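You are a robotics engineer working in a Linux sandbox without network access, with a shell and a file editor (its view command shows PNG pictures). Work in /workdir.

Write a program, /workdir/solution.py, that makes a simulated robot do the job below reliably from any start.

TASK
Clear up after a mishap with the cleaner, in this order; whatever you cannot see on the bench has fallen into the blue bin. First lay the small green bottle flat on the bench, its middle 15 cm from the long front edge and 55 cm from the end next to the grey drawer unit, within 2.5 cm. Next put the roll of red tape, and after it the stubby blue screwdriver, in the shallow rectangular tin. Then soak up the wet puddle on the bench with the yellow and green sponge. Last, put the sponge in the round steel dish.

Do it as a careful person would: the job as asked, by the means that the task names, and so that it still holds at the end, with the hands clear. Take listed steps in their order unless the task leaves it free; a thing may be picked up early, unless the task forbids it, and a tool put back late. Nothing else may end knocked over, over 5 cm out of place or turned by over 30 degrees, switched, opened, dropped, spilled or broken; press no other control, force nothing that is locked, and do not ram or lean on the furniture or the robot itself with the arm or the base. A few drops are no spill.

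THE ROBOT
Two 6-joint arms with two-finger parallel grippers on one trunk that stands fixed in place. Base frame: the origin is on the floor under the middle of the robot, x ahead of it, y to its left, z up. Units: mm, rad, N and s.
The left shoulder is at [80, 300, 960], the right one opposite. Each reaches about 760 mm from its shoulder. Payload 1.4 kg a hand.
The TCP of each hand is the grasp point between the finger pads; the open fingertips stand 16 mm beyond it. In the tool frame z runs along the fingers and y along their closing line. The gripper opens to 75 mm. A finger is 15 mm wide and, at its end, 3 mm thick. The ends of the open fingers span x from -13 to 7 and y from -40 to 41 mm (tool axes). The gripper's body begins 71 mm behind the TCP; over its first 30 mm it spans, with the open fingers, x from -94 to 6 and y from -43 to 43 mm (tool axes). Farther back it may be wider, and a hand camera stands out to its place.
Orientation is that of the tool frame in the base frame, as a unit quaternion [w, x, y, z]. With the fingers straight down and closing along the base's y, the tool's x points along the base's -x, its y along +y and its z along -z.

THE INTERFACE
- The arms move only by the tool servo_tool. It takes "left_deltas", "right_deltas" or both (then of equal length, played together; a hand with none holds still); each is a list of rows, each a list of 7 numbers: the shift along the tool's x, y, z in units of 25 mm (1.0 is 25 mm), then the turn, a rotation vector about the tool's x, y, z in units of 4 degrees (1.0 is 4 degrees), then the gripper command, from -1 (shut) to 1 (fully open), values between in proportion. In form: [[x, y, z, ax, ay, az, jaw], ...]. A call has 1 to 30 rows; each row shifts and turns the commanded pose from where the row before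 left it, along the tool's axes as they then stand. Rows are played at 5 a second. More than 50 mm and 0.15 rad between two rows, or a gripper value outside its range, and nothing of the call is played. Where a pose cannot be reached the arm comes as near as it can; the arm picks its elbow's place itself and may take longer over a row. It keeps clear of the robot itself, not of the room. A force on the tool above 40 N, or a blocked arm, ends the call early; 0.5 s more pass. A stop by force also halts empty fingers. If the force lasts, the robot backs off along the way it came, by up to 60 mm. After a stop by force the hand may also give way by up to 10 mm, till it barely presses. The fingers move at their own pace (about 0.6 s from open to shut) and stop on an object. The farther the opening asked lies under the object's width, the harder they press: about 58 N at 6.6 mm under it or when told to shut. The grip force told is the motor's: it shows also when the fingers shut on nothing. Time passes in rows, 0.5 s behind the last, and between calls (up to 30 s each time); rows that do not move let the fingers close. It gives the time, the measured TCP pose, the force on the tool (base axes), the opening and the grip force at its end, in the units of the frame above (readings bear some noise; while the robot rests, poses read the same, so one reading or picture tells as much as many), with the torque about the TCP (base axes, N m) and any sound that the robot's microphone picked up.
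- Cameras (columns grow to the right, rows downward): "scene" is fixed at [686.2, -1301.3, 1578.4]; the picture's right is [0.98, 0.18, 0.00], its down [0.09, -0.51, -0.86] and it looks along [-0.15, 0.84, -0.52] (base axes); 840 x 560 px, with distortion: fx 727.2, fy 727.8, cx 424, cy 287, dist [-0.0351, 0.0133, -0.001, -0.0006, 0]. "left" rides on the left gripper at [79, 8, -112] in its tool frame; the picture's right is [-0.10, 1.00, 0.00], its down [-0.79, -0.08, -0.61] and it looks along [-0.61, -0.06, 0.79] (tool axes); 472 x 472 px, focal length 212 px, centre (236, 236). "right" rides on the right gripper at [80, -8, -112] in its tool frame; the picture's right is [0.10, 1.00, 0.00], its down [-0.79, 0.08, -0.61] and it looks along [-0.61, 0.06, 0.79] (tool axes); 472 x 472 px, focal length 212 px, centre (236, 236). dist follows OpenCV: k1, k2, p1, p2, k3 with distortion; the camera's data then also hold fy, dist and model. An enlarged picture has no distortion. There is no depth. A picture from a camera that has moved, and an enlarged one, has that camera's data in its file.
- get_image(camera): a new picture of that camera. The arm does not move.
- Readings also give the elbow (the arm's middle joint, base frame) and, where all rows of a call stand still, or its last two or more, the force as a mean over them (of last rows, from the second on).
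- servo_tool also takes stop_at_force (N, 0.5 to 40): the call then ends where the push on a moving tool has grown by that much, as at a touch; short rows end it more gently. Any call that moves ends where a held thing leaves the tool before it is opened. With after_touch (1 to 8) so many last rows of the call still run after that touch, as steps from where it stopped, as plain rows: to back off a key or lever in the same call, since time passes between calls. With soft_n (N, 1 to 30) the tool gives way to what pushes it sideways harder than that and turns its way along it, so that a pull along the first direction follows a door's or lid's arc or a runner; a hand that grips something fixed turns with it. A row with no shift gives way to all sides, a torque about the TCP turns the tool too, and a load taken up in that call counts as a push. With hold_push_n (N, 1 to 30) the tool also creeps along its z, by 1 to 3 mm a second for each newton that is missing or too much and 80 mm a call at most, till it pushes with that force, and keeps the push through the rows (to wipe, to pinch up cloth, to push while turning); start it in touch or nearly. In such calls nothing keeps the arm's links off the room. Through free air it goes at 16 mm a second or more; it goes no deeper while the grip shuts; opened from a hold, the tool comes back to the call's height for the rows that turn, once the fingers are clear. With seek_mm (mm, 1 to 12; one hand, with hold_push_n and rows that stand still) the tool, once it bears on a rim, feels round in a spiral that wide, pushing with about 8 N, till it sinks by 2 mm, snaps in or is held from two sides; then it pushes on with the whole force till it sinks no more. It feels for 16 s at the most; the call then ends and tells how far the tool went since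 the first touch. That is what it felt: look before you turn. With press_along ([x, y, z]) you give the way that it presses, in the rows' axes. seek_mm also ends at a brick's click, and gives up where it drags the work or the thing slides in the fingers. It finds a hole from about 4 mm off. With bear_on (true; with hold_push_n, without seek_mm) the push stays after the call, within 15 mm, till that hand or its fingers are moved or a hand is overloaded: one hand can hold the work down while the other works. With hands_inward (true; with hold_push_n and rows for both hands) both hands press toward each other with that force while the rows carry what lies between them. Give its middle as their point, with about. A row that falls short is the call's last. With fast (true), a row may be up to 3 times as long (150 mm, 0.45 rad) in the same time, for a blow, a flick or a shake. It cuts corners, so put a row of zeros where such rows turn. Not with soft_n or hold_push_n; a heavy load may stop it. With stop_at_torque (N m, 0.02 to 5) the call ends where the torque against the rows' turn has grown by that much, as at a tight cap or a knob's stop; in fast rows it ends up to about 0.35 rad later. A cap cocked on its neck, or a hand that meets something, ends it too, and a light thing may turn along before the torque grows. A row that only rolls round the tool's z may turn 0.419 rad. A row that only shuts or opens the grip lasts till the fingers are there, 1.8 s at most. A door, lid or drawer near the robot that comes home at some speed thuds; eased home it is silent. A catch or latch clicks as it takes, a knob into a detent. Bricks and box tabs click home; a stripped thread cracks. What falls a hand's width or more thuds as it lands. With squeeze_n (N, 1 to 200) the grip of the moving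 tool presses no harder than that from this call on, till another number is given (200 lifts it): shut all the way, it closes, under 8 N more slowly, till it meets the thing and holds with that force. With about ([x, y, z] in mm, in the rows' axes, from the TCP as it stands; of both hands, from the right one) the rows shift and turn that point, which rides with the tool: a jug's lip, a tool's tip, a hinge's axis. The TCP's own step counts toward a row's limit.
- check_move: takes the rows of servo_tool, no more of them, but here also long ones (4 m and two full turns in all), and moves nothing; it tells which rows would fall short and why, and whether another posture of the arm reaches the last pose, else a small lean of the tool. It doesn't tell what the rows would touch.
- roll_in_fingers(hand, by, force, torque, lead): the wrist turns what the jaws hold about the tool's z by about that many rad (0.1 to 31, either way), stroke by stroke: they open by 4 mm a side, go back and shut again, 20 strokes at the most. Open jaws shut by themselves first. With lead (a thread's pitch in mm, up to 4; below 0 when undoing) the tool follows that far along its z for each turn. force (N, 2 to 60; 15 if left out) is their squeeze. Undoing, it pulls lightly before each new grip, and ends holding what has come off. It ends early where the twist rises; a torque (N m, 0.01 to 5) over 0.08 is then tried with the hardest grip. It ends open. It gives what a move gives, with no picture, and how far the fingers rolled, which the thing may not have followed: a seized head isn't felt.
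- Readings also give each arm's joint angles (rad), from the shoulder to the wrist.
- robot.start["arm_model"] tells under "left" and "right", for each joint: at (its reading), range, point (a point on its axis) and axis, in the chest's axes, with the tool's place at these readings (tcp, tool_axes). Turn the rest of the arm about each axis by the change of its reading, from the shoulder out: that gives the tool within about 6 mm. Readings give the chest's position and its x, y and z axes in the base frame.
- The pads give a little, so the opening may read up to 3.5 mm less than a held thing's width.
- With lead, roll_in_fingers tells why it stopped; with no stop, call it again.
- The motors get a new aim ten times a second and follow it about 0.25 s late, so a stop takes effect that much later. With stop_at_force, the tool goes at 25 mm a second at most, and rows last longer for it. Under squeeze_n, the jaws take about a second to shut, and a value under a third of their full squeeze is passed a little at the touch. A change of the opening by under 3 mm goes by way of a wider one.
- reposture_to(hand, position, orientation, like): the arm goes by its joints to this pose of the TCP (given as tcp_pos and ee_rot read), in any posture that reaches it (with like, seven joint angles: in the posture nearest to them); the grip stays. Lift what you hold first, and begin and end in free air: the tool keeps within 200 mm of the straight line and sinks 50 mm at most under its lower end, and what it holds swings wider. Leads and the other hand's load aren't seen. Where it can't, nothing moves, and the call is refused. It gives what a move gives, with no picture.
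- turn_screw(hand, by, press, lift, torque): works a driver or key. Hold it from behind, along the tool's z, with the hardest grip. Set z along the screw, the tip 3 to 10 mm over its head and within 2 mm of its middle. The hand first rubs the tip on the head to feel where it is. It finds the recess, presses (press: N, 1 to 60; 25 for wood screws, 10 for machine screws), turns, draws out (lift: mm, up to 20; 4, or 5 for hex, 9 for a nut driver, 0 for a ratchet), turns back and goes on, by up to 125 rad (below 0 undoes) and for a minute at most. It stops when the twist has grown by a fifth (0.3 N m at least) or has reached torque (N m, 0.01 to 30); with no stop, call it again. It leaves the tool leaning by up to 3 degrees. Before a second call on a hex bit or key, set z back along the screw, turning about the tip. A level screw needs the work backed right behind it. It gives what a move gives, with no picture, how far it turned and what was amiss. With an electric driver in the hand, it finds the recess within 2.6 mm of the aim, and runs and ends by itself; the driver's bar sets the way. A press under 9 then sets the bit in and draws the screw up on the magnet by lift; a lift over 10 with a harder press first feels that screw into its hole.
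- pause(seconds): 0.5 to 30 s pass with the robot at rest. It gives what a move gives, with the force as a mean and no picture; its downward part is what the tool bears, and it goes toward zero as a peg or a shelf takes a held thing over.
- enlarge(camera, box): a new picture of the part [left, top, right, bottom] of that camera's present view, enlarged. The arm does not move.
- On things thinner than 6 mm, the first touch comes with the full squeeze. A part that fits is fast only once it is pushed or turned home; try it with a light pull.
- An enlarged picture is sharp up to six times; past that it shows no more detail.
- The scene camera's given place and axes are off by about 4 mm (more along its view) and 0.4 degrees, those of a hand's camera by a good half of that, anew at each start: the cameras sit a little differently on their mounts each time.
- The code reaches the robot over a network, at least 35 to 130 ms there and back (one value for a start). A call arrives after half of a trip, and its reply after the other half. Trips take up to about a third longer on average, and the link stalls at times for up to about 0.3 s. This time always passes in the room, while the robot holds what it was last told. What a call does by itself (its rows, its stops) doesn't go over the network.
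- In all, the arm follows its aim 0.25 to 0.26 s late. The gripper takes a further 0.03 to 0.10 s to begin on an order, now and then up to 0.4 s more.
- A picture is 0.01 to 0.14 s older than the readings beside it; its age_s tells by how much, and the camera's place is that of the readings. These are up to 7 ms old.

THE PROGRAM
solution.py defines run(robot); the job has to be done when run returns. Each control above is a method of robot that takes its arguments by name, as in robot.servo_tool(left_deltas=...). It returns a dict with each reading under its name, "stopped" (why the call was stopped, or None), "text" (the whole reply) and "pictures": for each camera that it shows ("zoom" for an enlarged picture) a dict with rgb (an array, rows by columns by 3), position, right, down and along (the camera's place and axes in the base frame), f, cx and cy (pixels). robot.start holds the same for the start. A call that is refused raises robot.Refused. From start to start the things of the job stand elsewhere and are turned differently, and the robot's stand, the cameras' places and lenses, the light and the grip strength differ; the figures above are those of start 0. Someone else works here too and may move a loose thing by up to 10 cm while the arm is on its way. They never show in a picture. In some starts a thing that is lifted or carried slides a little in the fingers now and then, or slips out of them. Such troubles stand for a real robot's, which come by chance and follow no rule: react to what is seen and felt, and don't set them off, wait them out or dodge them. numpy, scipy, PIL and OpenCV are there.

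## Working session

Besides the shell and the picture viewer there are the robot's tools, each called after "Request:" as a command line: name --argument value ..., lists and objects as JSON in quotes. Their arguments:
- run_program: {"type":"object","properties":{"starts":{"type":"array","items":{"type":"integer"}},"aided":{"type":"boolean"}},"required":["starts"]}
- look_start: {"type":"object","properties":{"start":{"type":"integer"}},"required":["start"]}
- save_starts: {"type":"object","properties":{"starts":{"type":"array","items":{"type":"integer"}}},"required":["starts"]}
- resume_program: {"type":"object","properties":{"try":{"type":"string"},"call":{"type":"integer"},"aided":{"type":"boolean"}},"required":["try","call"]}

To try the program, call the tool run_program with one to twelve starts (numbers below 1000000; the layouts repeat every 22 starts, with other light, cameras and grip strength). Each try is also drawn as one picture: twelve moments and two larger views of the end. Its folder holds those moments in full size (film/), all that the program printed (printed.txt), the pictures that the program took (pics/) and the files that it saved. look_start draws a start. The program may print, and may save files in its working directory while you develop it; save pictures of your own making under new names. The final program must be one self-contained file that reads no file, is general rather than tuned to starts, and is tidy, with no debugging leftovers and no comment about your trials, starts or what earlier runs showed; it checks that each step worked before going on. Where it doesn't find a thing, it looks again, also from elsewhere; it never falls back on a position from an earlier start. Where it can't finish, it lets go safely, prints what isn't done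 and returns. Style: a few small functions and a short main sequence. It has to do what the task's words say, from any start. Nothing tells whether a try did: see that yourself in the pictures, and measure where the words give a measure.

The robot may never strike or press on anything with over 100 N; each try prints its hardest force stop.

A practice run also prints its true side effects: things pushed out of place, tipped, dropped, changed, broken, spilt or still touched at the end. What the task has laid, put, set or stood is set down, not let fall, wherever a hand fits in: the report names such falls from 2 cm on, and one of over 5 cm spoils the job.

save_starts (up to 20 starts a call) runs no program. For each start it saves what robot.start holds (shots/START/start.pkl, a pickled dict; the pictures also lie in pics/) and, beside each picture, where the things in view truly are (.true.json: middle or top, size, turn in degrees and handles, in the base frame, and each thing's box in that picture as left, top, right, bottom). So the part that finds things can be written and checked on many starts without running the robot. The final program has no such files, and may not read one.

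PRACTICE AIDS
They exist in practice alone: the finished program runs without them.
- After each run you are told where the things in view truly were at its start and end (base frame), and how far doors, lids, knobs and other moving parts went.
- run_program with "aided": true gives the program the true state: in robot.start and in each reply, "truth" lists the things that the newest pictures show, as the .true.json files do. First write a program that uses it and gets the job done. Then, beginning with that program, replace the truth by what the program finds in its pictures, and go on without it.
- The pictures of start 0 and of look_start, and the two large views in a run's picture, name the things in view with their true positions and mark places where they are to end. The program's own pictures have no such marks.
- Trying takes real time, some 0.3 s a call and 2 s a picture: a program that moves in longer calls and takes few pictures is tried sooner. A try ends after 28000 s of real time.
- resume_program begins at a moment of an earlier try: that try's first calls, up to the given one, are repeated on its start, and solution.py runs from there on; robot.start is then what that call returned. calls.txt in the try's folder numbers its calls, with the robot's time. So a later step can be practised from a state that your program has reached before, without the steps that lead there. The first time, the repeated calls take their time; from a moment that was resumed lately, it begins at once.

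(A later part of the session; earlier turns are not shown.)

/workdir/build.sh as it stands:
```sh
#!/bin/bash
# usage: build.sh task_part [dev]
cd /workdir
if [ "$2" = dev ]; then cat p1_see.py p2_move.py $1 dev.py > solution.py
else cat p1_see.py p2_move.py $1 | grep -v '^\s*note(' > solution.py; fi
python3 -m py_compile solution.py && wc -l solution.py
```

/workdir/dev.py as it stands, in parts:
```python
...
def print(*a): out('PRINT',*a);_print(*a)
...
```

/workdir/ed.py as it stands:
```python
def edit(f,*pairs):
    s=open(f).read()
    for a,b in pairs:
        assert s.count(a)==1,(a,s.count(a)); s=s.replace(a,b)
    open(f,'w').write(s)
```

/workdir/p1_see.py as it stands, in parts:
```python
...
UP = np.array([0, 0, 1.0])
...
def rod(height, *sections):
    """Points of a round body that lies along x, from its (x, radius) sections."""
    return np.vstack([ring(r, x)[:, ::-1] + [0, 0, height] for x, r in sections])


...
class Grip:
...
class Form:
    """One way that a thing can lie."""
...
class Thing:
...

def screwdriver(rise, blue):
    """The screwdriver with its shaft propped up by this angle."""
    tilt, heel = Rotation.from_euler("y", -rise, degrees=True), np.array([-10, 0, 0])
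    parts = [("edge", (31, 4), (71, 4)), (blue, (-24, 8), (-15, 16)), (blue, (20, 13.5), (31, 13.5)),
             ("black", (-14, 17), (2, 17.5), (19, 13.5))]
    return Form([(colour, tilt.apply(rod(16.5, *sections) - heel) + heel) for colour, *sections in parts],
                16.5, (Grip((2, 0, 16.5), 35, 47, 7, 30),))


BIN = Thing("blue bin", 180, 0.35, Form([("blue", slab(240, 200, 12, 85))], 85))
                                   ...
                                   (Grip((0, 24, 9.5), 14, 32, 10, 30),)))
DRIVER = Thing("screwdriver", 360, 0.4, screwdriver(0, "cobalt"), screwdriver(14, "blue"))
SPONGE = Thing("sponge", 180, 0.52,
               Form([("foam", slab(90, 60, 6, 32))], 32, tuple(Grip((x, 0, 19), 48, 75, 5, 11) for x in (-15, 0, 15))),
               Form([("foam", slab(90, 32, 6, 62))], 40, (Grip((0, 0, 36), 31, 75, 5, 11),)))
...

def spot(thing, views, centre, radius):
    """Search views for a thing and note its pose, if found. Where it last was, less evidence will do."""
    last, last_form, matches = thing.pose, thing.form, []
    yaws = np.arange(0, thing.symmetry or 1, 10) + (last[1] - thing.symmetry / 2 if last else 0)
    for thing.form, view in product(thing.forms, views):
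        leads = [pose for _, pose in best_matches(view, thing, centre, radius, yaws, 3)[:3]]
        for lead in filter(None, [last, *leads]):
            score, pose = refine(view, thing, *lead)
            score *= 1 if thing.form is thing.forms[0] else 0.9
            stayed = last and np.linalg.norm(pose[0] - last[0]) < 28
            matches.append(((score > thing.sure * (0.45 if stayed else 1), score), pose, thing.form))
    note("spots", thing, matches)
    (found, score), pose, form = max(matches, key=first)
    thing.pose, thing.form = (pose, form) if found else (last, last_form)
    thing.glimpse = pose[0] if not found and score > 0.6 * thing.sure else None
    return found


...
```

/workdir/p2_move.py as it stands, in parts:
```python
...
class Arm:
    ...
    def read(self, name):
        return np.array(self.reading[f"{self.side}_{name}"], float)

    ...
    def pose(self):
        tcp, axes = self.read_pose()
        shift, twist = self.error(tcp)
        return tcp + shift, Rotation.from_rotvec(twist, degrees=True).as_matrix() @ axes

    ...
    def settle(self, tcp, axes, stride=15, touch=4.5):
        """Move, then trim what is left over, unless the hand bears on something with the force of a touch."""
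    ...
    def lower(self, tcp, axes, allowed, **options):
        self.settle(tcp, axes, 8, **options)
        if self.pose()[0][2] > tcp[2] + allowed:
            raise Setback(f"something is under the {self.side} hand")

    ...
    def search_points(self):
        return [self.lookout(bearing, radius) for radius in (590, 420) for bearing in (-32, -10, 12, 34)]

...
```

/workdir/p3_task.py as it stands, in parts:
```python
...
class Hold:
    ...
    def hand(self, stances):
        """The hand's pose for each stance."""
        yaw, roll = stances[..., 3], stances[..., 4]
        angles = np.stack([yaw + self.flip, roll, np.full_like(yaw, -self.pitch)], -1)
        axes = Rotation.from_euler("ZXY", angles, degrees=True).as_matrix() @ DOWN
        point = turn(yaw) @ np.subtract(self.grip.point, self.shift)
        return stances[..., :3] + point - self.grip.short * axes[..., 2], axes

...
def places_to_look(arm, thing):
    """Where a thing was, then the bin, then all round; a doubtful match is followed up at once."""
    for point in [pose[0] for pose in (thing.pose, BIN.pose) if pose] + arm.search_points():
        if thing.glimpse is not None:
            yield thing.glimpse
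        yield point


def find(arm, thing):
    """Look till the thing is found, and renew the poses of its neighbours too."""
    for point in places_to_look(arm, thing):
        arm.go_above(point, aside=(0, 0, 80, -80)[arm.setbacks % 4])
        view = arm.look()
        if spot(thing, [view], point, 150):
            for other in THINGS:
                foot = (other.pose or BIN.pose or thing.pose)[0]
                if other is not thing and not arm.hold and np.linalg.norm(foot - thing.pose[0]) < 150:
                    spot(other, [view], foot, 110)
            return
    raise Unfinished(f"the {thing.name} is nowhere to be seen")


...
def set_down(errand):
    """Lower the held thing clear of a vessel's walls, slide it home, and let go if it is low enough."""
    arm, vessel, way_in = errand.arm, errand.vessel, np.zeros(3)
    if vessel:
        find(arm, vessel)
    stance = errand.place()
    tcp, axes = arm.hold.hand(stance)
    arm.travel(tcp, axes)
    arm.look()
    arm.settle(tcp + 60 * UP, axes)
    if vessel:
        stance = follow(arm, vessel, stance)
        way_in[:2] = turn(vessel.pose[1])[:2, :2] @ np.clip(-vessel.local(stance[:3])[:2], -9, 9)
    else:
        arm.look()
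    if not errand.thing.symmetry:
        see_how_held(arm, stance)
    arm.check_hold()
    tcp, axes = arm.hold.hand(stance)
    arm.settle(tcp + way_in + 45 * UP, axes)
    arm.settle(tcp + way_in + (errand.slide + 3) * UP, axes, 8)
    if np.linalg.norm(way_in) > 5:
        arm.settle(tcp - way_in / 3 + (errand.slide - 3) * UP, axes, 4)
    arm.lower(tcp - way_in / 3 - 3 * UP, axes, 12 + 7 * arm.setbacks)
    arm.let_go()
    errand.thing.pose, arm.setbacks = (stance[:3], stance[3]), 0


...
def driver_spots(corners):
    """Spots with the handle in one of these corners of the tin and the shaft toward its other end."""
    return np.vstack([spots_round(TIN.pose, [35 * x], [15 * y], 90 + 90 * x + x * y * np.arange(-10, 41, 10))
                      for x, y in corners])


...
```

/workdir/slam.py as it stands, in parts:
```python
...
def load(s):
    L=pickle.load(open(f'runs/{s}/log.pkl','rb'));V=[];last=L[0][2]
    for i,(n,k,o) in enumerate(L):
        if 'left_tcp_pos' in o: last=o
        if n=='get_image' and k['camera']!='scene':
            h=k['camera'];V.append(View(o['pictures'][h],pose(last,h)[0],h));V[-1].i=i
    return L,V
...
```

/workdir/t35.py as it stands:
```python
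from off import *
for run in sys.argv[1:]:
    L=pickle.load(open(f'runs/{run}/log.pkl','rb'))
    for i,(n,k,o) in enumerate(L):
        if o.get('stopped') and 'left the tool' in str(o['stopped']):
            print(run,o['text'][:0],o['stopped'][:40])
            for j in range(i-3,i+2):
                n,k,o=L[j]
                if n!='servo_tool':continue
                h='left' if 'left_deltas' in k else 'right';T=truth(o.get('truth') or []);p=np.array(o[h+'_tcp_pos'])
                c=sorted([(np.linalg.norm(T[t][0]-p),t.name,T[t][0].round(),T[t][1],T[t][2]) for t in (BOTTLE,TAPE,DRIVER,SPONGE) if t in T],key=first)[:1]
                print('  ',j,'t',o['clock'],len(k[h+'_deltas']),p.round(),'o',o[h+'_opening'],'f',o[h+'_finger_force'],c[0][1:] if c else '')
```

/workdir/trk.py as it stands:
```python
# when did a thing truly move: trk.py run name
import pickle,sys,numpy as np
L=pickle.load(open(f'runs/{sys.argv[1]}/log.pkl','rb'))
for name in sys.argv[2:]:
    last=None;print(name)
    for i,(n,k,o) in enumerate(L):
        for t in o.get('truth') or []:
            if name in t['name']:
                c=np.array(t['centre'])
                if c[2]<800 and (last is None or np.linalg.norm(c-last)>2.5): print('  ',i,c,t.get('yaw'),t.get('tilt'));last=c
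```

View /workdir/v/show.png

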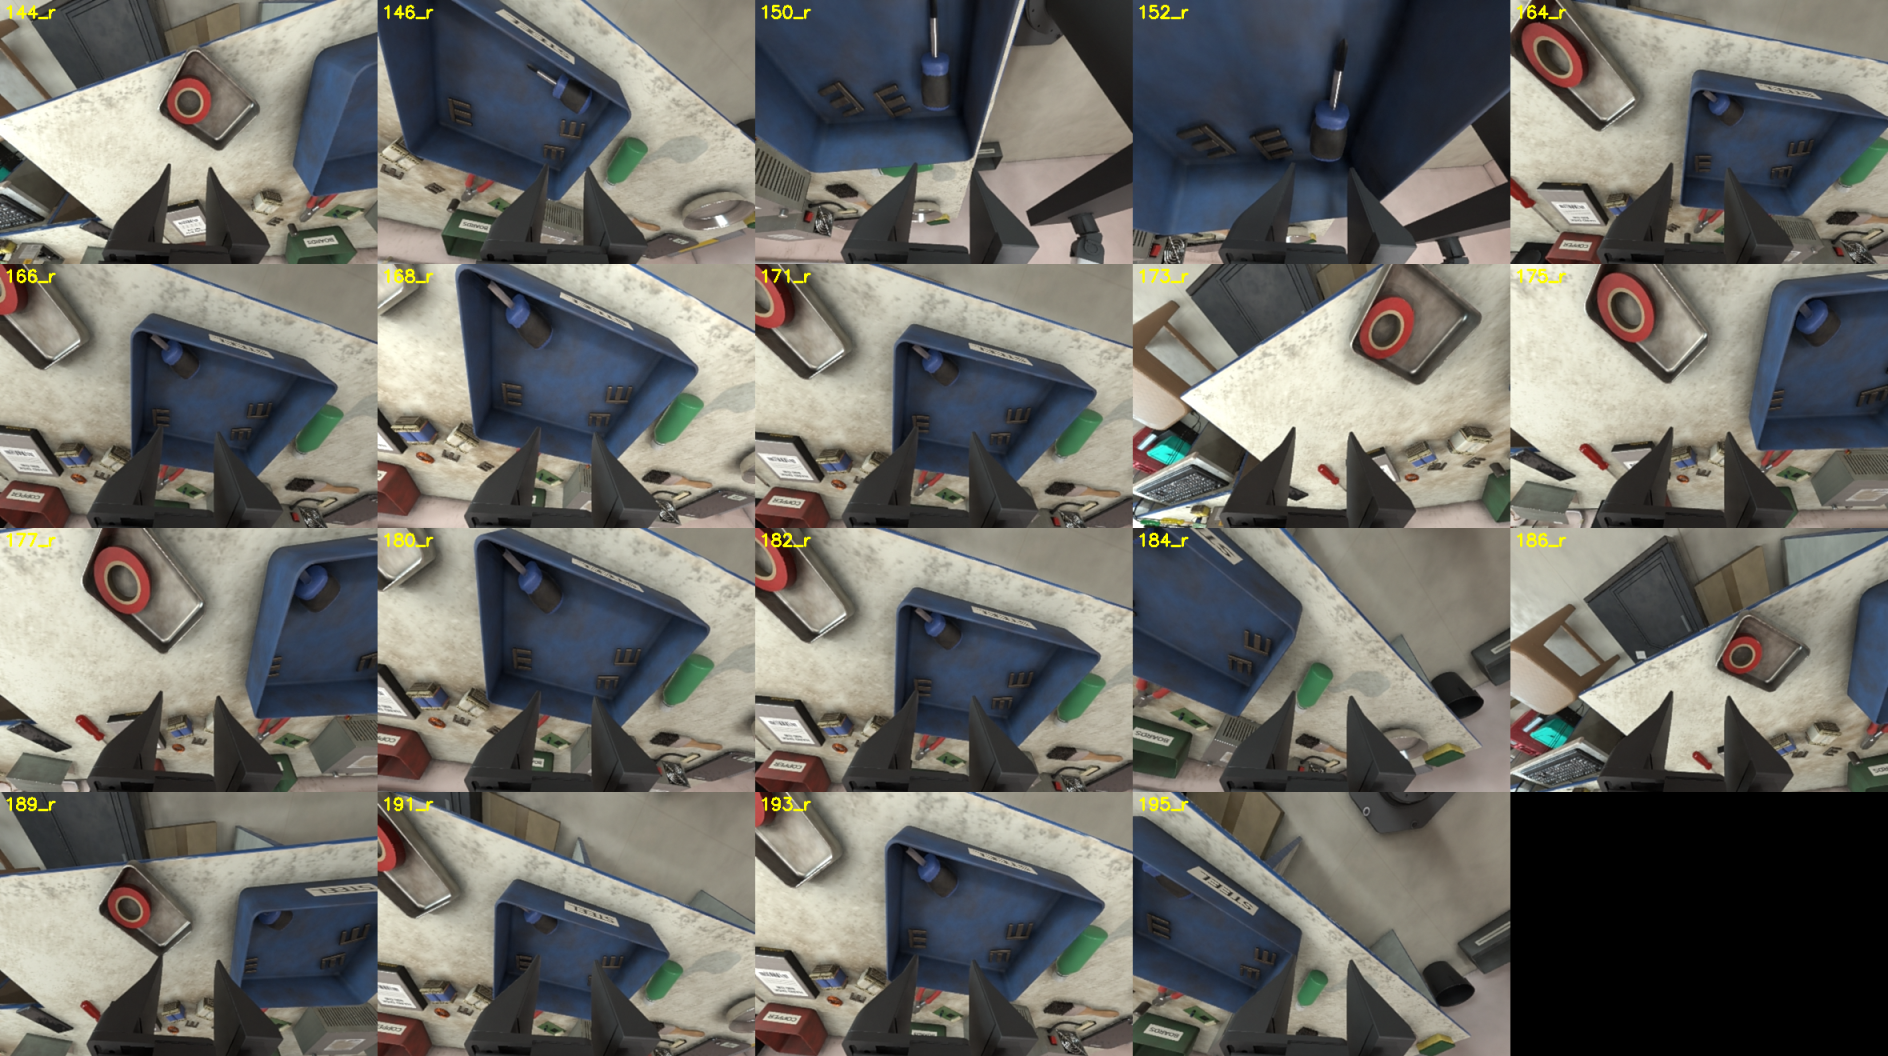

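```bash
cd /workdir && export OMP_NUM_THREADS=1 OPENBLAS_NUM_THREADS=1; ./build.sh p3_task.py dev; grep -l "left the tool" runs/*/printed.txt | tr '\n' ' '; echo; python3 t35.py $(grep -l "left the tool" runs/0[01]*/printed.txt runs/021*/printed.txt | cut -d/ -f2) 2>&1 | cut -c1-200; cat off.py; cat drop.py
```

```text
1156 solution.py
runs/010_start0/printed.txt runs/018_start23/printed.txt runs/018_start32/printed.txt runs/018_start34/printed.txt runs/019_start32/printed.txt runs/020_start112/printed.txt runs/022_start231/printed.txt 
010_start0  stopped in row 1 (right hand): the held 
   182 t 298.0 2 [ 581. -479.  814.] o 47.4 f 0.0 ('screwdriver', array([ 564., -478.,  787.]), 180.0, 37)
   183 t 299.0 2 [ 578. -481.  809.] o 47.4 f 0.0 ('screwdriver', array([ 564., -478.,  787.]), 180.0, 37)
   184 t 300.3 4 [ 587. -481.  806.] o 47.4 f 0.1 ('screwdriver', array([ 573., -480.,  787.]), 178.0, 38)
   185 t 302.2 3 [ 595. -483.  806.] o 5.2 f 0.0 ('screwdriver', array([ 572., -481.,  782.]), 176.0, 43)
   186 t 303.4 3 [ 595. -483.  806.] o 0.0 f 19.4 ('screwdriver', array([ 572., -481.,  782.]), 176.0, 43)
018_start23  stopped in row 3 (right hand): the held 
   131 t 254.8 3 [ 459. -111.  784.] o 46.8 f 0.1 ('screwdriver', array([ 460., -116.,  780.]), -90.0, 0)
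   132 t 256.7 3 [ 458. -112.  782.] o 34.5 f 26.1 ('screwdriver', array([ 458., -116.,  780.]), -87.0, 0)
   133 t 258.3 5 [ 460. -113.  813.] o 35.5 f 0.1 ('screwdriver', array([ 452., -109.,  780.]), -97.0, 23)
   134 t 259.5 6 [ 459. -113.  834.] o 3.6 f 0.1 ('screwdriver', array([ 452., -108.,  780.]), -97.0, 22)
   135 t 260.7 3 [ 458. -112.  834.] o 0.1 f 36.2 ('screwdriver', array([ 452., -108.,  780.]), -97.0, 22)
018_start32  stopped in row 6 (right hand): the held 
   131 t 257.1 2 [456. -53. 790.] o 46.8 f 0.1 ('screwdriver', array([460., -66., 780.]), -90.0, 0)
   132 t 259.0 3 [457. -52. 790.] o 34.2 f 30.6 ('screwdriver', array([459., -66., 780.]), -88.0, 0)
   133 t 260.7 5 [457. -55. 821.] o 34.2 f 30.9 ('screwdriver', array([458., -66., 810.]), -88.0, 1)
   134 t 263.0 6 [455. -52. 906.] o 0.0 f 3.1 ('screwdriver', array([457., -44., 780.]), -90.0, 0)
   135 t 264.2 3 [455. -52. 906.] o 0.0 f 40.1 ('screwdriver', array([457., -44., 780.]), -90.0, 0)
018_start34  stopped in row 1 (left hand): the held t
   35 t 71.6 3 [531. 356. 896.] o 21.9 f 6.7 ('sponge', array([530., 359., 881.]), np.float64(-171.30449712257524), None)
   36 t 74.5 7 [475. 505. 902.] o 11.9 f 2.9 ('sponge', array([469., 520., 881.]), np.float64(-160.74070835623283), None)
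   38 t 75.9 5 [475. 505. 898.] o 0.0 f 12.0 ('sponge', array([463., 515., 776.]), np.float64(-164.40718906073366), None)
   39 t 77.0 3 [475. 505. 898.] o 0.0 f 12.6 ('sponge', array([463., 515., 776.]), np.float64(-164.40718906073366), None)
018_start34  stopped in row 7 (right hand): the held 
   72 t 140.7 2 [ 532. -127.  799.] o 61.6 f 0.1 ('bottle', array([ 540., -127.,  786.]), -146.0, 90)
   73 t 142.7 3 [ 534. -128.  799.] o 42.8 f 26.1 ('bottle', array([ 542., -128.,  786.]), -146.0, 90)
   74 t 144.3 5 [ 524. -131.  814.] o 42.8 f 26.5 ('bottle', array([ 530., -132.,  798.]), -143.0, 94)
   75 t 146.9 7 [ 536. -127.  910.] o 13.2 f 0.1 ('bottle', array([ 529., -120.,  786.]), 32.0, 90)
   76 t 148.0 3 [ 535. -128.  908.] o 0.6 f 0.0 ('bottle', array([ 529., -120.,  786.]), 32.0, 90)
019_start32  stopped in row 6 (right hand): the held 
   190 t 351.5 2 [460. -53. 792.] o 46.7 f 0.1 ('screwdriver', array([460., -66., 780.]), -90.0, 0)
   191 t 353.4 3 [459. -52. 793.] o 34.2 f 30.6 ('screwdriver', array([460., -66., 780.]), -90.0, 0)
   192 t 355.1 5 [459. -54. 825.] o 34.2 f 30.8 ('screwdriver', array([459., -66., 812.]), -90.0, 2)
   193 t 357.6 6 [459. -51. 908.] o 0.0 f 40.1 ('screwdriver', array([454., -44., 780.]), -92.0, 0)
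   194 t 358.8 3 [459. -51. 907.] o 0.0 f 40.7 ('screwdriver', array([454., -44., 780.]), -92.0, 0)
"""offline harness"""
import pickle,sys,os,time,types,json,glob,builtins
import numpy as np
from mont import mont
src=open('p1_see.py').read()+open('p2_move.py').read()+open('p3_task.py').read()+open('dev.py').read().split('_print=print')[0]
exec(compile(src,'sol','exec'),globals())
def raw(run):
    L=pickle.load(open(f'runs/{run}/log.pkl','rb'));last=L[0][2];out=[];T=truth(last.get('truth',[]))
    for i,(n,k,o) in enumerate(L):
        if 'left_tcp_pos' in o: last=o
        T={**T,**truth(o.get('truth') or [])}
        if n=='get_image':
            h=k['camera'];p=np.array(last[h+'_tcp_pos'],float);A=Rotation.from_quat(np.roll(last[h+'_ee_rot'],-1)).as_matrix()
            out.append(types.SimpleNamespace(i=i,side=h,picture=o['pictures'][h],tcp=p,axes=A,bodies=[b@A.T+p for b in hand_bodies(last[h+'_opening'])[:3]],T=T))
    return out
def rgb_top(v,pts):
    px=v.project(pts).astype(np.float32)
    return cv2.remap(v.picture['rgb'],px,None,cv2.INTER_LINEAR),cv2.remap(v.free,px,None,cv2.INTER_LINEAR)
def layout(s):
    T={}
    for f in glob.glob(f'shots/{s}/pics/*.true.json'):
        t=json.load(open(f));T.update(truth(t if isinstance(t,list) else t['things']))
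    B=T[BIN][0]*[1,1,0]
    rel={BOTTLE:([-36,-49],104),TAPE:([21,12],0),DRIVER:([-60,64],-90)}
    for th in THINGS:
        c,yaw=(B[:2]+rel[th][0],rel[th][1]) if th in rel else T[th][:2]
        th.pose=(np.array([c[0],c[1],764. if th in rel else 760.]),yaw)
    EDGES[:]=[(np.array([1.,0,0]),B[0]-140),(np.array([0,-1.,0]),-(B[1]+760))]
    robot=types.SimpleNamespace(start=pickle.load(open(f'shots/{s}/start.pkl','rb')))
    g=grid(B+[-69,302,0],42,2,760).reshape(-1,3);puddle=g[np.linalg.norm((g-B-[-69,302,760])/[27,41,1],axis=1)<1]
    return Arm(robot,'left'),Arm(robot,'right'),B,puddle

# ======== practice only: let held things fall once, to exercise the recovery code
_getattr=Rec.__getattr__;DROP={}
def _ga(s,n):
    f=_getattr(s,n)
    if n!='servo_tool': return f
    def g(**k):
        h='left' if 'left_deltas' in k else 'right';rows=k[h+'_deltas'];last=[o for _,_,o in s.log if h+'_opening' in o][-1];w=last[h+'_opening']
        if not DROP:
            rng=np.random.default_rng(int(abs(s.start['pictures']['scene']['position'][0])*100))
            for name in rng.permutation(['sponge','bottle','tape','driver'])[:3]: DROP[name]=[2 if name=='sponge' else 1,rng.uniform(.3,.9)]
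        if rows[0][6]==-1 and np.abs(np.array(rows)[:,:3]).sum()>.5 and w>8:
            name='sponge' if h=='left' else 'tape' if w<24 else 'driver' if w<38 else 'bottle'
            if name in DROP:
                DROP[name][0]-=1
                if DROP[name][0]==-1:
                    m=max(1,int(len(rows)*DROP[name][1]));f(**{h+'_deltas':rows[:m]})
                    f(**{h+'_deltas':[[0]*6+[min((w+22)/37.5-1,1)]]*4});o=dict(f(**{h+'_deltas':[[0]*6+[-1]]}));print('DROPPED',name,np.round(o[h+'_tcp_pos']))
                    o['stopped']='practice drop';return o
        return f(**k)
    return g
Rec.__getattr__=_ga
```

```bash
cd /workdir && export OMP_NUM_THREADS=1 OPENBLAS_NUM_THREADS=1; grep -h "MISSED" runs/01[5-9]*/dev.txt runs/021*/dev.txt | awk '{n=($3=="blue")?$5:$4; print $3, n}' | sort | awk '{a[$1]=a[$1]" "$2} END{for(k in a) print k":"a[k]}' | fold -w 200; python3 intin.py 021_start2 021_start55 021_start16 021_start39; python3 trk.py 021_start2 "cleaner tin"; python3 trk.py 021_start55 "cleaner tin"
```

```text
sponge: 0.13 0.35 0.36 0.36 0.36 0.36 0.36 0.36 0.36 0.37 0.38 0.38 0.38 0.39 0.40 0.40 0.41 0.41 0.42 0.48 0.51
screwdriver: 0.34 0.40
bottle: 0.17 0.17 0.17 0.17 0.17 0.17 0.17 0.18 0.18 0.18
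021_start2
123 handle (26, 7, 822) yaw 189 rise 0 tape (-29, -9, 773) 0 tin [523, -400, 776] -108 0 o 34.9 Fz -2.2
124 handle (24, 9, 807) yaw 189 rise 0 tape (-29, -9, 773) 0 tin [523, -400, 776] -108 0 o 34.9 Fz 0.4
125 handle (32, 22, 800) yaw 189 rise 2 tape (-29, -9, 773) 0 tin [523, -400, 776] -108 0 o 34.9 Fz 0.0
126 handle (36, 21, 800) yaw 189 rise 2 tape (-29, -9, 773) 0 tin [523, -400, 776] -108 0 o 34.9 Fz -1.0
127 handle (35, 20, 798) yaw 189 rise 2 tape (-29, -9, 773) 0 tin [523, -400, 776] -108 0 o 34.9 Fz -0.2
128 handle (35, 21, 799) yaw 189 rise 0 tape (-29, -9, 773) 0 tin [523, -400, 776] -108 0 o 34.9 Fz -1.0
129 handle (34, 24, 795) yaw 186 rise 0 tape (-28, -10, 773) 0 tin [527, -404, 776] -105 0 o 34.9 Fz 5.8
130 handle (34, 24, 795) yaw 185 rise 0 tape (-29, -9, 773) 0 tin [527, -404, 776] -104 0 o 34.9 Fz 5.8
131 handle (35, 17, 808) yaw 185 rise 2 tape (-29, -9, 773) 0 tin [527, -404, 776] -104 0 o 34.9 Fz -3.5
142 handle (25, 8, 824) yaw 188 rise 0 tape (-29, -9, 773) 0 tin [527, -404, 776] -104 0 o 34.1 Fz -1.3
143 handle (24, 11, 810) yaw 189 rise 0 tape (-29, -9, 773) 0 tin [527, -404, 776] -104 0 o 34.1 Fz 1.9
144 handle (24, 8, 805) yaw 189 rise 0 tape (-29, -9, 773) 0 tin [527, -404, 776] -104 0 o 34.1 Fz -0.3
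145 handle (25, 9, 807) yaw 189 rise 0 tape (-29, -9, 773) 0 tin [527, -404, 776] -104 0 o 34.1 Fz -2.0
146 handle (33, 23, 803) yaw 189 rise 0 tape (-29, -9, 773) 0 tin [527, -404, 776] -104 0 o 34.1 Fz -0.6
147 handle (35, 20, 801) yaw 189 rise 0 tape (-29, -9, 773) 0 tin [527, -404, 776] -104 0 o 34.1 Fz 0.4
148 handle (36, 22, 789) yaw 189 rise 4 tape (-28, -9, 773) 0 tin [530, -405, 776] -102 0 o 33.8 Fz 2.8
149 handle (36, 22, 785) yaw 190 rise 8 tape (-28, -9, 773) 0 tin [530, -405, 776] -102 0 o 33.7 Fz 4.0
150 handle (36, 22, 783) yaw 190 rise 10 tape (-28, -9, 774) 0 tin [530, -405, 776] -102 0 o 33.7 Fz 6.0
151 handle (36, 20, 781) yaw 188 rise 13 tape (-28, -9, 773) 0 tin [533, -406, 776] -101 0 o 47.6 Fz 5.1
152 handle (36, 16, 781) yaw 184 rise 13 tape (-28, -9, 773) 0 tin [533, -406, 776] -101 0 o 47.7 Fz -3.9
021_start55
152 handle (-26, 0, 822) yaw 340 rise -2 tape (28, -11, 773) 0 tin [494, -433, 776] -144 0 o 33.4 Fz -2.0
153 handle (-25, 2, 806) yaw 340 rise 0 tape (28, -11, 773) 0 tin [494, -433, 776] -144 0 o 33.4 Fz 1.7
154 handle (-36, 14, 799) yaw 340 rise -2 tape (28, -11, 773) 0 tin [494, -433, 776] -144 0 o 33.4 Fz -0.8
155 handle (-38, 17, 793) yaw 339 rise 0 tape (26, -9, 773) 0 tin [497, -434, 776] -143 0 o 33.4 Fz 7.2
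156 handle (-38, 18, 793) yaw 339 rise 0 tape (26, -9, 773) 0 tin [497, -434, 776] -143 0 o 33.5 Fz 6.7
157 handle (-36, 14, 810) yaw 339 rise 2 tape (26, -9, 773) 0 tin [497, -434, 776] -143 0 o 33.5 Fz -3.3
165 handle (-25, 1, 819) yaw 339 rise 2 tape (26, -9, 773) 0 tin [497, -434, 776] -143 0 o 33.5 Fz -2.0
166 handle (-25, 3, 823) yaw 339 rise 0 tape (26, -9, 773) 0 tin [497, -434, 776] -143 0 o 33.5 Fz -4.5
167 handle (-26, 5, 808) yaw 339 rise 0 tape (26, -9, 773) 0 tin [497, -434, 776] -143 0 o 33.5 Fz 2.7
168 handle (-25, 2, 805) yaw 339 rise 0 tape (26, -9, 773) 0 tin [497, -434, 776] -143 0 o 33.5 Fz 1.4
169 handle (-38, 16, 800) yaw 339 rise 0 tape (26, -9, 773) 0 tin [497, -434, 776] -143 0 o 33.5 Fz -0.2
170 handle (-38, 17, 792) yaw 338 rise 0 tape (25, -9, 773) 0 tin [501, -436, 776] -143 0 o 33.7 Fz 8.3
171 handle (-38, 16, 781) yaw 339 rise 15 tape (26, -9, 773) 0 tin [503, -437, 776] -144 0 o 47.6 Fz 0.1
021_start16
181 handle (-22, 5, 825) yaw 346 rise -2 tape (26, -13, 773) 0 tin [558, -521, 776] 153 0 o 34.9 Fz -1.0
182 handle (-24, 3, 811) yaw 346 rise -2 tape (26, -13, 773) 0 tin [558, -521, 776] 153 0 o 34.9 Fz 0.5
183 handle (-21, 4, 809) yaw 346 rise -2 tape (26, -13, 773) 0 tin [558, -521, 776] 153 0 o 34.9 Fz -0.7
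184 handle (-35, 15, 808) yaw 346 rise 0 tape (26, -13, 773) 0 tin [558, -521, 776] 153 0 o 34.9 Fz -1.2
185 handle (-35, 15, 804) yaw 346 rise -2 tape (26, -13, 773) 0 tin [558, -521, 776] 153 0 o 34.9 Fz 0.0
186 handle (-37, 15, 792) yaw 346 rise 2 tape (25, -12, 773) 0 tin [558, -521, 776] 153 0 o 34.9 Fz 4.0
187 handle (-38, 14, 785) yaw 347 rise 8 tape (25, -12, 774) 0 tin [558, -521, 776] 153 0 o 34.5 Fz 4.0
188 handle (-38, 14, 785) yaw 347 rise 8 tape (25, -12, 774) 0 tin [558, -521, 776] 153 0 o 34.6 Fz 6.7
189 handle (-37, 16, 781) yaw 347 rise 15 tape (25, -11, 773) 0 tin [558, -522, 776] 152 0 o 46.5 Fz 3.5
190 handle (-36, 16, 781) yaw 346 rise 15 tape (26, -12, 773) 0 tin [558, -522, 776] 153 0 o 46.5 Fz -2.3
021_start39
158 handle (27, -8, 823) yaw 149 rise -4 tape (-28, 10, 773) 0 tin [446, -499, 776] -131 0 o 33.4 Fz -0.8
159 handle (27, -5, 808) yaw 150 rise -2 tape (-28, 10, 773) 0 tin [446, -499, 776] -131 0 o 33.4 Fz 0.4
160 handle (27, -10, 804) yaw 149 rise -6 tape (-28, 10, 773) 0 tin [446, -499, 776] -131 0 o 33.4 Fz -0.5
161 handle (27, -5, 806) yaw 150 rise -4 tape (-28, 10, 773) 0 tin [446, -499, 776] -131 0 o 33.4 Fz -1.9
162 handle (26, -7, 807) yaw 149 rise -4 tape (-28, 10, 773) 0 tin [446, -499, 776] -131 0 o 33.4 Fz -1.2
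163 handle (38, -20, 799) yaw 149 rise -4 tape (-28, 10, 773) 0 tin [446, -499, 776] -131 0 o 33.4 Fz -2.5
164 handle (38, -20, 787) yaw 149 rise 6 tape (-28, 10, 773) 0 tin [446, -499, 776] -131 0 o 33.9 Fz 4.0
165 handle (38, -20, 786) yaw 148 rise 6 tape (-28, 10, 773) 0 tin [446, -499, 776] -131 0 o 34.0 Fz 6.3
166 handle (38, -20, 781) yaw 148 rise 13 tape (-28, 11, 773) 0 tin [445, -498, 776] -132 0 o 47.4 Fz 4.5
167 handle (38, -20, 781) yaw 148 rise 13 tape (-28, 11, 773) 0 tin [445, -498, 776] -132 0 o 47.6 Fz -2.5
cleaner tin
   0 [ 528. -404.  776.] -110.0 0
   95 [ 525. -401.  776.] -109.0 0
   129 [ 527. -404.  776.] -105.0 0
   148 [ 530. -405.  776.] -102.0 0
   151 [ 533. -406.  776.] -101.0 0
cleaner tin
   0 [ 500. -438.  776.] -141.0 0
   118 [ 494. -433.  776.] -143.0 0
   155 [ 497. -434.  776.] -143.0 0
   170 [ 501. -436.  776.] -143.0 0
```

```bash
cd /workdir && export OMP_NUM_THREADS=1 OPENBLAS_NUM_THREADS=1; sed -n '113,141p' runs/021_start16/dev.txt | cut -c1-150; cat tinlog.py; cat > t38.py <<'EOF'
# tin displacement by phase
import pickle,sys,glob,numpy as np
for f in sorted(glob.glob('runs/01[5-7]*/log.pkl')+glob.glob('runs/02*/log.pkl')):
    L=pickle.load(open(f,'rb'));tr=[];w=0;ph={}
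    for i,(n,k,o) in enumerate(L):
        if n=='servo_tool' and 'right_deltas' in k and k['right_deltas'][0][6]==-1: w=o['right_opening']
        for t in o.get('truth') or []:
            if t['name']=='cleaner tin':
                c=np.r_[t['centre'][:2],t['yaw']]
                if tr: ph['tape' if w<24 else 'drv']=ph.get('tape' if w<24 else 'drv',0)+c-tr[-1]
                tr.append(c)
    print(f[5:-8],tr[0],ph,'total %.0f'%np.linalg.norm((tr[-1]-tr[0])[:2]),open(f[:-7]+'printed.txt').read().count('under the right'))
EOF
python3 t38.py | sed 's/array//g'
```

```text
 92 look r [ 3.8  1.7 -3.6 -0.3  0.9  0.1] 769 120
 92 spot tin 0.48  [ 573. -546.] 160 err [ 7. -4.] 1 z776 tilt 0  FOUND form 0 rival 0.28
 92 PLACE tape 9.0 (0, 24, 9.5) 0 20  [ 550. -525.  764.  340.    0.] loc [ 28. -11.] 180
 93 move r [ 552. -501.  897.] [-20.  -7. -19.] d [-3.  1. -3.] F [-10.   5.  -2.] o 15.8 sp 3
 94 look r [ 2.5 -0.7 -2.6 -0.5  0.8 -0.1] 775 120
 95 move r [ 557. -504.  847.] [-20.  -7. -19.] d [ 2. -2.  4.] F [ 1. -0.  2.] o 15.8 sp 14
 96 trim r [ 553. -501.  839.] [-20.  -6. -18.] d [-2.  0. -4.] F [-13.   5.  -1.] o 15.8 sp 16
 97 trim r [ 559. -501.  846.] [-20.  -7. -19.] d [4. 1. 3.] F [10. -5. -2.] o 15.8 sp 14
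 98 trim r [ 552. -502.  842.] [-20.  -6. -17.] d [-3.  0. -1.] F [ 3. -1.  1.] o 15.8 sp 15
 99 trim r [ 559. -502.  845.] [-20.  -7. -19.] d [ 4. -0.  2.] F [11. -5. -0.] o 15.8 sp 15
100 look r [ 2.1 -0.4 -4.1 -0.5  0.9 -0. ] 523 120
100 confirm tin 0.30  [ 572. -546.] 158 err [ 6. -4.] -0 z776 tilt 0  seen 0.50
101 held [(0.48, array([2.4, 2. ])), (0.52, array([7.2, 0.7])), (0.46, array([12.1, -0.6]))]
102 move r [ 552. -512.  829.] [-22.  -7. -18.] d [-1. -0.  1.] F [0. 0. 2.] o 15.8 sp 18
103 move r [ 553. -509.  796.] [-21.  -7. -18.] d [-1.  2. -2.] F [-0. -0.  2.] o 15.8 sp 24
104 trim r [ 555. -513.  797.] [-22.  -7. -19.] d [ 1. -2. -1.] F [-4.  1. -0.] o 15.8 sp 23
105 trim r [ 552. -509.  797.] [-21.  -7. -18.] d [-2.  2. -1.] F [ 6. -2. -0.] o 15.8 sp 24
106 trim r [ 554. -513.  798.] [-22.  -7. -19.] d [ 0. -2.  0.] F [-1.  0. -2.] o 15.8 sp 23
107 move r [ 549. -498.  793.] [-21.  -7. -19.] d [ 2. -2.  1.] F [11. -5. -2.] o 15.8 sp 36
108 trim r [ 546. -495.  791.] [-21.  -7. -18.] d [-1.  1. -1.] F [ 6. -2. -1.] o 15.8 sp 37
109 move r [ 547. -497.  783.] [-22.  -7. -19.] d [ 0. -1.  3.] F [ 3. -1.  1.] o 15.8 sp 39
110 trim r [ 547. -495.  781.] [-21.  -7. -19.] d [0. 1. 1.] F [-5.  0.  2.] o 15.8 sp 39
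111 jaws r [ 547. -496.  781.] [-22.  -7. -19.] d [0. 0. 0.] F [0. 1. 1.] o 31.8 sp 39
112 move r [ 548. -493.  811.] [-21.  -7. -18.] d [ 1.  3. -5.] F [-4.  2. -2.] o 31.8 sp 33
113 move r [ 548. -497.  903.] [-22.  -7. -20.] d [ 1. -1.  3.] F [-2.  2. -2.] o 31.8 sp 10
114 move r [ 504. -505.  939.] [-25.  -7. -14.] d [-1. -0. -1.] F [14. -5.  4.] o 31.8 sp 5
115 look r [ 2.4  1.1 -2.1 -0.5  0.8  0.3] 1003 120
115 spot tape 0.72  [ 548. -512.] 338 err [ 7. -4.] -0 z773 tilt 0  FOUND form 0 rival 0.00
115 spot tin 0.39  [ 569. -528.] 152 err [ 7. -5.] -1 z776 tilt 0  FOUND form 0 rival 0.28
import sys,re
for r in sys.argv[1:]:
    print('==',r);on=False
    for l in open(f'runs/{r}/dev.txt'):
        w=l.split()
        if w[1] in('PLAN','PLACE') and w[2]=='tape': on=True
        if w[1]=='PLAN' and w[2]=='sponge': on=False
        if on and (w[1] in('PLAN','PLACE','held','PRINT') or (w[1] in('spot','confirm') and w[2] in('tape','tin','screwdriver'))): print(re.sub(r' +',' ',l.rstrip().replace('array','').replace('screwdriver','scr'))[:125])
015_start38 [ 566. -542.  159.] {'tape': ([13., -3.,  0.]), 'drv': ([-8., -1.,  2.])} total 6 0
015_start50 [ 473. -377.  173.] {'tape': ([0., 0., 0.])} total 0 0
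015_start52 [ 439. -474.  167.] {'tape': ([6., 3., 0.]), 'drv': ([-2.,  0.,  0.])} total 5 0
015_start55 [ 500. -438. -141.] {'tape': ([0., 0., 0.])} total 0 0
015_start56 [ 528. -557. -101.] {'tape': ([-9., -2., -3.]), 'drv': ([ 2.,  4., -3.])} total 7 0
015_start57 [ 423. -523.   92.] {'tape': ([ 2., -5.,  0.]), 'drv': ([-1.,  4.,  2.])} total 1 0
015_start88 [ 603. -484. -100.] {'tape': ([0., 3., 0.]), 'drv': ([12., -6.,  6.])} total 12 1
016_start1 [ 510. -471.  146.] {'tape': ([ 1., -1.,  0.]), 'drv': ([-11.,   9.,   2.])} total 13 1
016_start14 [ 515. -372.  171.] {'tape': ([ 4., -3.,  0.]), 'drv': ([-1.,  1.,  0.])} total 4 0
016_start15 [ 445. -399. -107.] {'tape': ([-2.,  3.,  0.]), 'drv': ([-4.,  2.,  0.])} total 8 0
016_start2 [ 528. -404. -110.] {'tape': ([-2.,  2.,  1.]), 'drv': ([ 23., -21.,  16.])} total 28 2
016_start4 [ 526. -332.  -82.] {'tape': ([ 2., -4.,  1.]), 'drv': ([0., 4., 0.])} total 2 0
016_start50 [ 473. -377.  173.] {'tape': ([-3., -3.,  1.]), 'drv': ([4., 6., 4.])} total 3 0
016_start55 [ 500. -438. -141.] {'tape': ([0., 0., 0.])} total 0 0
017_start17 [ 439. -505. -131.] {'tape': ([10.,  5., -1.]), 'drv': ([-5., -1., -1.])} total 6 0
017_start18 [ 479. -340.  -51.] {'tape': ([-5.,  0.,  0.]), 'drv': ([6., 2., 4.])} total 2 0
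017_start19 [ 485. -506. -132.] {'tape': ([7., 6., 0.]), 'drv': ([-2.,  0., -2.])} total 8 0
017_start20 [ 408. -447.  -29.] {'tape': ([ 2., -6., -2.]), 'drv': ([-1.,  5., -1.])} total 1 0
017_start21 [ 440. -525.  -25.] {'tape': ([-3., -1.,  0.]), 'drv': ([4., 4., 4.])} total 3 0
017_start29 [ 499. -388.   41.] {'tape': ([-1.,  3.,  0.]), 'drv': ([ 1., -1.,  1.])} total 2 1
017_start55 [ 500. -438. -141.] {'tape': ([-5.,  2., -1.]), 'drv': ([ 5., -4., -4.])} total 2 0
021_start110 [ 603. -484. -100.] {'tape': ([0., 5., 0.]), 'drv': ([ 0., -1.,  1.])} total 4 0
021_start116 [ 473. -377.  173.] {'tape': ([-2.,  1., -1.]), 'drv': ([ 2., -3.,  0.])} total 2 0
021_start16 [ 566. -542.  159.] {'tape': ([-8., 21., -6.]), 'drv': ([ 0., -1.,  0.])} total 22 0
021_start2 [ 528. -404. -110.] {'tape': ([-5.,  4.,  2.]), 'drv': ([10., -6.,  7.])} total 5 1
021_start37 [ 445. -399. -107.] {'tape': ([2., 4., 0.]), 'drv': ([-3.,  0., -1.])} total 4 0
021_start39 [ 439. -505. -131.] {'tape': ([7., 6., 0.]), 'drv': ([-1.,  1., -1.])} total 9 0
021_start55 [ 500. -438. -141.] {'tape': ([-6.,  5., -3.]), 'drv': ([ 9., -4.,  0.])} total 3 1
```

```bash
cd /workdir && grep "MISSED" runs/01[5-9]*/dev.txt runs/021*/dev.txt | sed 's/runs.//; s/.dev.txt//; s/  */ /g' | cut -c1-130
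```

```text
018_start28:157 spot screwdriver 0.40 LOW [ 515. -221.] 197 err [7. 2.] 0 z773 tilt 166 MISSED form 0 rival 0.32
018_start30: 67 spot bottle 0.17 LOW [598. 129.] 225 err [266. 236.] -67 z22 tilt 90 MISSED form 0 rival 0.17
018_start30: 69 spot bottle 0.17 LOW [666. -39.] 207 err [334. 68.] -85 z22 tilt 90 MISSED form 0 rival 0.15
018_start30: 71 spot bottle 0.17 LOW [ 689. -565.] 162 err [ 357. -458.] -130 z22 tilt 90 MISSED form 0 rival 0.16
018_start30: 73 spot bottle 0.18 LOW [ 740. -531.] 199 err [ 408. -424.] -93 z22 tilt 90 MISSED form 0 rival 0.17
018_start30: 75 spot bottle 0.17 LOW [693. -71.] 205 err [361. 36.] -87 z22 tilt 90 MISSED form 0 rival 0.17
018_start30: 77 spot bottle 0.17 LOW [665. 7.] 205 err [333. 114.] -87 z22 tilt 90 MISSED form 0 rival 0.16
018_start30: 79 spot bottle 0.18 LOW [ 532. -676.] 142 err [ 200. -569.] -150 z22 tilt 90 MISSED form 0 rival 0.14
018_start30: 81 spot bottle 0.18 LOW [ 623. -480.] 162 err [ 291. -373.] -130 z22 tilt 90 MISSED form 0 rival 0.16
018_start30: 83 spot bottle 0.17 LOW [608. -95.] 205 err [276. 12.] -87 z22 tilt 90 MISSED form 0 rival 0.16
018_start30: 85 spot bottle 0.17 LOW [492. 93.] 227 err [160. 200.] -65 z22 tilt 90 MISSED form 0 rival 0.15
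018_start32:202 spot sponge 0.40 LOW [572. 495.] 18 err [68. 46.] 6 z931 tilt None MISSED form 0 rival 0.38
018_start32:204 spot sponge 0.35 LOW [617. 509.] 17 err [138. -35.] -9 z943 tilt None MISSED form 0 rival 0.33
018_start32:206 spot sponge 0.37 LOW [489. -99.] -44 err [ 26. -128.] -6 z941 tilt None MISSED form 0 rival 0.28
018_start32:208 spot sponge 0.36 LOW [488. -95.] -46 err [ 24. -123.] -8 z935 tilt None MISSED form 0 rival 0.27
018_start32:210 spot sponge 0.13 LOW [470. -31.] 0 err [ -41. -142.] 28 z940 tilt None MISSED form 0 rival 0.13
018_start32:212 spot sponge 0.40 LOW [631. 318.] 0 err [89. 24.] 5 z938 tilt None MISSED form 0 rival 0.36
018_start32:214 spot sponge 0.36 LOW [648. 322.] -1 err [109. -72.] -8 z936 tilt None MISSED form 0 rival 0.34
018_start32:216 spot sponge 0.36 LOW [618. 425.] 9 err [110. -51.] -8 z930 tilt None MISSED form 0 rival 0.35
018_start32:218 spot sponge 0.36 LOW [633. 431.] 10 err [124. -51.] -7 z937 tilt None MISSED form 0 rival 0.35
018_start32:220 spot sponge 0.36 LOW [550. 631.] 32 err [139. -4.] -7 z938 tilt None MISSED form 0 rival 0.33
018_start32:222 spot sponge 0.36 LOW [542. 628.] 32 err [134. -6.] -7 z938 tilt None MISSED form 0 rival 0.33
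018_start32:224 spot sponge 0.39 LOW [518. 149.] -23 err [68. 0.] 4 z949 tilt None MISSED form 0 rival 0.39
018_start32:226 spot sponge 0.41 LOW [522. 83.] 14 err [ -12. -141.] 27 z937 tilt None MISSED form 0 rival 0.39
018_start32:228 spot sponge 0.48 LOW [523. 82.] 14 err [ 45. -223.] 20 z937 tilt None MISSED form 0 rival 0.35
018_start32:230 spot sponge 0.38 LOW [621. 169.] -13 err [95. 2.] 7 z937 tilt None MISSED form 0 rival 0.38
018_start32:232 spot sponge 0.42 LOW [492. 508.] 20 err [48. 44.] 4 z939 tilt None MISSED form 0 rival 0.37
018_start32:234 spot sponge 0.38 LOW [501. 624.] -58 err [54. 49.] -89 z939 tilt None MISSED form 0 rival 0.36
018_start32:236 spot sponge 0.36 LOW [435. 572.] -43 err [ 81. -22.] -81 z936 tilt None MISSED form 0 rival 0.36
019_start32:208 spot screwdriver 0.34 LOW [472. -99.] 267 err [3. 1.] -7 z780 tilt 0 MISSED form 0 rival 0.29
019_start42: 14 spot sponge 0.51 LOW [589. 99.] 34 err [1. 2.] 1 z776 tilt None MISSED form 0 rival 0.40
021_start110: 14 spot sponge 0.38 LOW [677. 126.] -3 err [19. 13.] 83 z776 tilt None MISSED form 0 rival 0.35
021_start55: 14 spot sponge 0.41 LOW [691. 37.] 142 err [3. 4.] 2 z776 tilt None MISSED form 0 rival 0.35
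```

```bash
cd /workdir && python3 - <<'EOF'
from ed import edit
edit('p1_see.py',
('''def screwdriver(rise, blue):
    """The screwdriver with its shaft propped up by this angle."""
    tilt, heel = Rotation.from_euler("y", -rise, degrees=True), np.array([-10, 0, 0])
''','''def screwdriver(rise, height, blue):
    """The screwdriver with its shaft propped up by this angle, and its handle's middle at this height."""
    tilt = Rotation.from_euler("y", -rise, degrees=True)
'''),
('''    return Form([(colour, tilt.apply(rod(16.5, *sections) - heel) + heel) for colour, *sections in parts],
                16.5, (Grip((2, 0, 16.5), 35, 47, 7, 30),))
''','''    return Form([(colour, tilt.apply(rod(0, *sections)) + height * UP) for colour, *sections in parts],
                height, (Grip((2, 0, height), 35, 47, 7, 30),))
'''),
('''DRIVER = Thing("screwdriver", 360, 0.4, screwdriver(0, "cobalt"), screwdriver(14, "blue"))
''','''DRIVER = Thing("screwdriver", 360, 0.4,
               screwdriver(0, 16.5, "cobalt"), screwdriver(14, 17.5, "blue"), screwdriver(35, 22, "cobalt"))
'''),
('''def spot(thing, views, centre, radius):
    """Search views for a thing and note its pose, if found. Where it last was, less evidence will do."""
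''','''def spot(thing, views, centre, radius, lenient=False):
    """Search views for a thing and note its pose, if found.

    Less evidence will do where it last was and, if lenient, round about there.
    """
'''),
('''            stayed = last and np.linalg.norm(pose[0] - last[0]) < 28
            matches.append(((score > thing.sure * (0.45 if stayed else 1), score), pose, thing.form))
''','''            moved = np.linalg.norm(pose[0] - last[0]) if last else np.inf
            needed = 0.45 if moved < 28 else 0.6 if lenient and moved < 150 else 1
            matches.append(((score > needed * thing.sure, score), pose, thing.form))
'''))
edit('p3_task.py',
('''    """Where a thing was, then the bin, then all round; a doubtful match is followed up at once."""
    for point in [pose[0] for pose in (thing.pose, BIN.pose) if pose] + arm.search_points():
        if thing.glimpse is not None:
            yield thing.glimpse
        yield point
''','''    """Where a thing was, then the bin, then all round; a doubtful match is followed up at once.

    A second round is lenient, for a thing that has fallen may lie askew.
    """
    points = [pose[0] for pose in (thing.pose, BIN.pose) if pose] + arm.search_points()
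    for lenient, point in product((False, True), points):
        if thing.glimpse is not None:
            yield thing.glimpse, lenient
        yield point, lenient
'''),
('''    for point in places_to_look(arm, thing):
''','''    for point, lenient in places_to_look(arm, thing):
'''),
('''        if spot(thing, [view], point, 150):
''','''        if spot(thing, [view], point, 150, lenient):
'''),
('''    tcp, axes = arm.hold.hand(stance)
    arm.settle(tcp + way_in + 45 * UP, axes)
''','''    tcp, axes = arm.hold.hand(stance)
    home = tcp if arm.setbacks else tcp - way_in / 3  # at first, snug against the walls
    arm.settle(tcp + way_in + 45 * UP, axes)
'''),
("arm.settle(tcp - way_in / 3 + (errand.slide - 3) * UP, axes, 4)","arm.settle(home + (errand.slide - 3) * UP, axes, 4)"),
("arm.lower(tcp - way_in / 3 - 3 * UP, axes, 12 + 7 * arm.setbacks)","arm.lower(home - 3 * UP, axes, 12 + 7 * arm.setbacks)"),
("[35 * x], [15 * y]","[33 * x], [13 * y]"))
EOF
./build.sh p3_task.py dev
```

```text
1166 solution.py
```

Request:
resume_program --try "022_start231" --call 135 --aided true

```text
start 231: the program ran to its end; ended at 565 s after 175 calls; force stops 0; side effects: none; picture: runs/023_start231/film.png
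truly, at the start (base frame, mm): cleaner bottle middle [534.0, -229.0, 786.0], turned -166.0 degrees; wide bench top top [650.0, -120.0, 760.0], turned -90.0 degrees; insulating tape middle [591.0, -168.0, 773.0], turned -90.0 degrees; cleaner tin middle [500.0, -438.0, 776.0], turned -141.0 degrees; stubby screwdriver middle [510.0, -140.0, 780.0], turned -90.0 degrees; sponge middle [688.0, 33.0, 776.0]; screw dish middle [581.0, 340.0, 781.0], turned -171.0 degrees; bottle cap middle [521.0, -179.0, 786.0], turned -166.0 degrees; steel bin middle [570.0, -180.0, 802.0], turned -90.0 degrees; core offcut middle [625.0, -261.0, 767.0], turned 8.0 degrees; core offcut middle [564.0, -90.0, 767.0], turned 109.0 degrees; core offcut middle [624.0, -96.0, 767.0], turned -71.0 degrees; choke core middle [756.0, -347.0, 778.0], turned -125.0 degrees; copper coil middle [752.0, -360.0, 778.0], turned -125.0 degrees; dust brush middle [750.0, 230.0, 768.0], turned -86.0 degrees; copper coil middle [766.0, -339.0, 778.0], turned -125.0 degrees
truly, at the end (base frame, mm): cleaner bottle middle [579.0, 27.0, 782.0], turned 104.0 degrees; wide bench top top [650.0, -120.0, 760.0], turned -90.0 degrees; insulating tape middle [463.0, -449.0, 773.0], turned 152.0 degrees; cleaner tin middle [488.0, -440.0, 776.0], turned -144.0 degrees; stubby screwdriver middle [501.0, -441.0, 788.0], turned -158.0 degrees; sponge middle [584.0, 343.0, 790.0]; screw dish middle [581.0, 340.0, 781.0], turned -171.0 degrees; core offcut middle [625.0, -262.0, 767.0], turned 9.0 degrees; steel bin middle [570.0, -180.0, 802.0], turned -90.0 degrees; copper coil middle [752.0, -360.0, 778.0], turned -125.0 degrees; scrap scale tare button middle [754.0, 410.0, 779.0], slid to -0.0 (shut 0.0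, open 2.0); choke core middle [756.0, -347.0, 778.0], turned -125.0 degrees; choke core middle [765.0, -442.0, 778.0], turned -70.0 degrees; copper coil middle [765.0, -429.0, 778.0], turned -70.0 degrees; copper coil middle [773.0, -452.0, 778.0], turned -70.0 degrees; copper coil middle [766.0, -339.0, 778.0], turned -125.0 degrees
truly, parts that move: supply rocker switch turns from -11 (shut) to 11 (open) degrees: -11 at the start, -11 to -11 on the way, -11 at the end; scrap scale tare button slides from 0 (shut) to 2 (open) mm: -0 at the start, -0 to -0 on the way, -0 at the end; supply fan wheel turns from 0 (shut) to 360 (open) degrees: 0 at the start, 0 to 0 on the way, 0 at the end
Trying again, because the screwdriver is not where it was.
Trying again, because the screwdriver is not where it was.
Trying again, because the screwdriver is not where it was.
```

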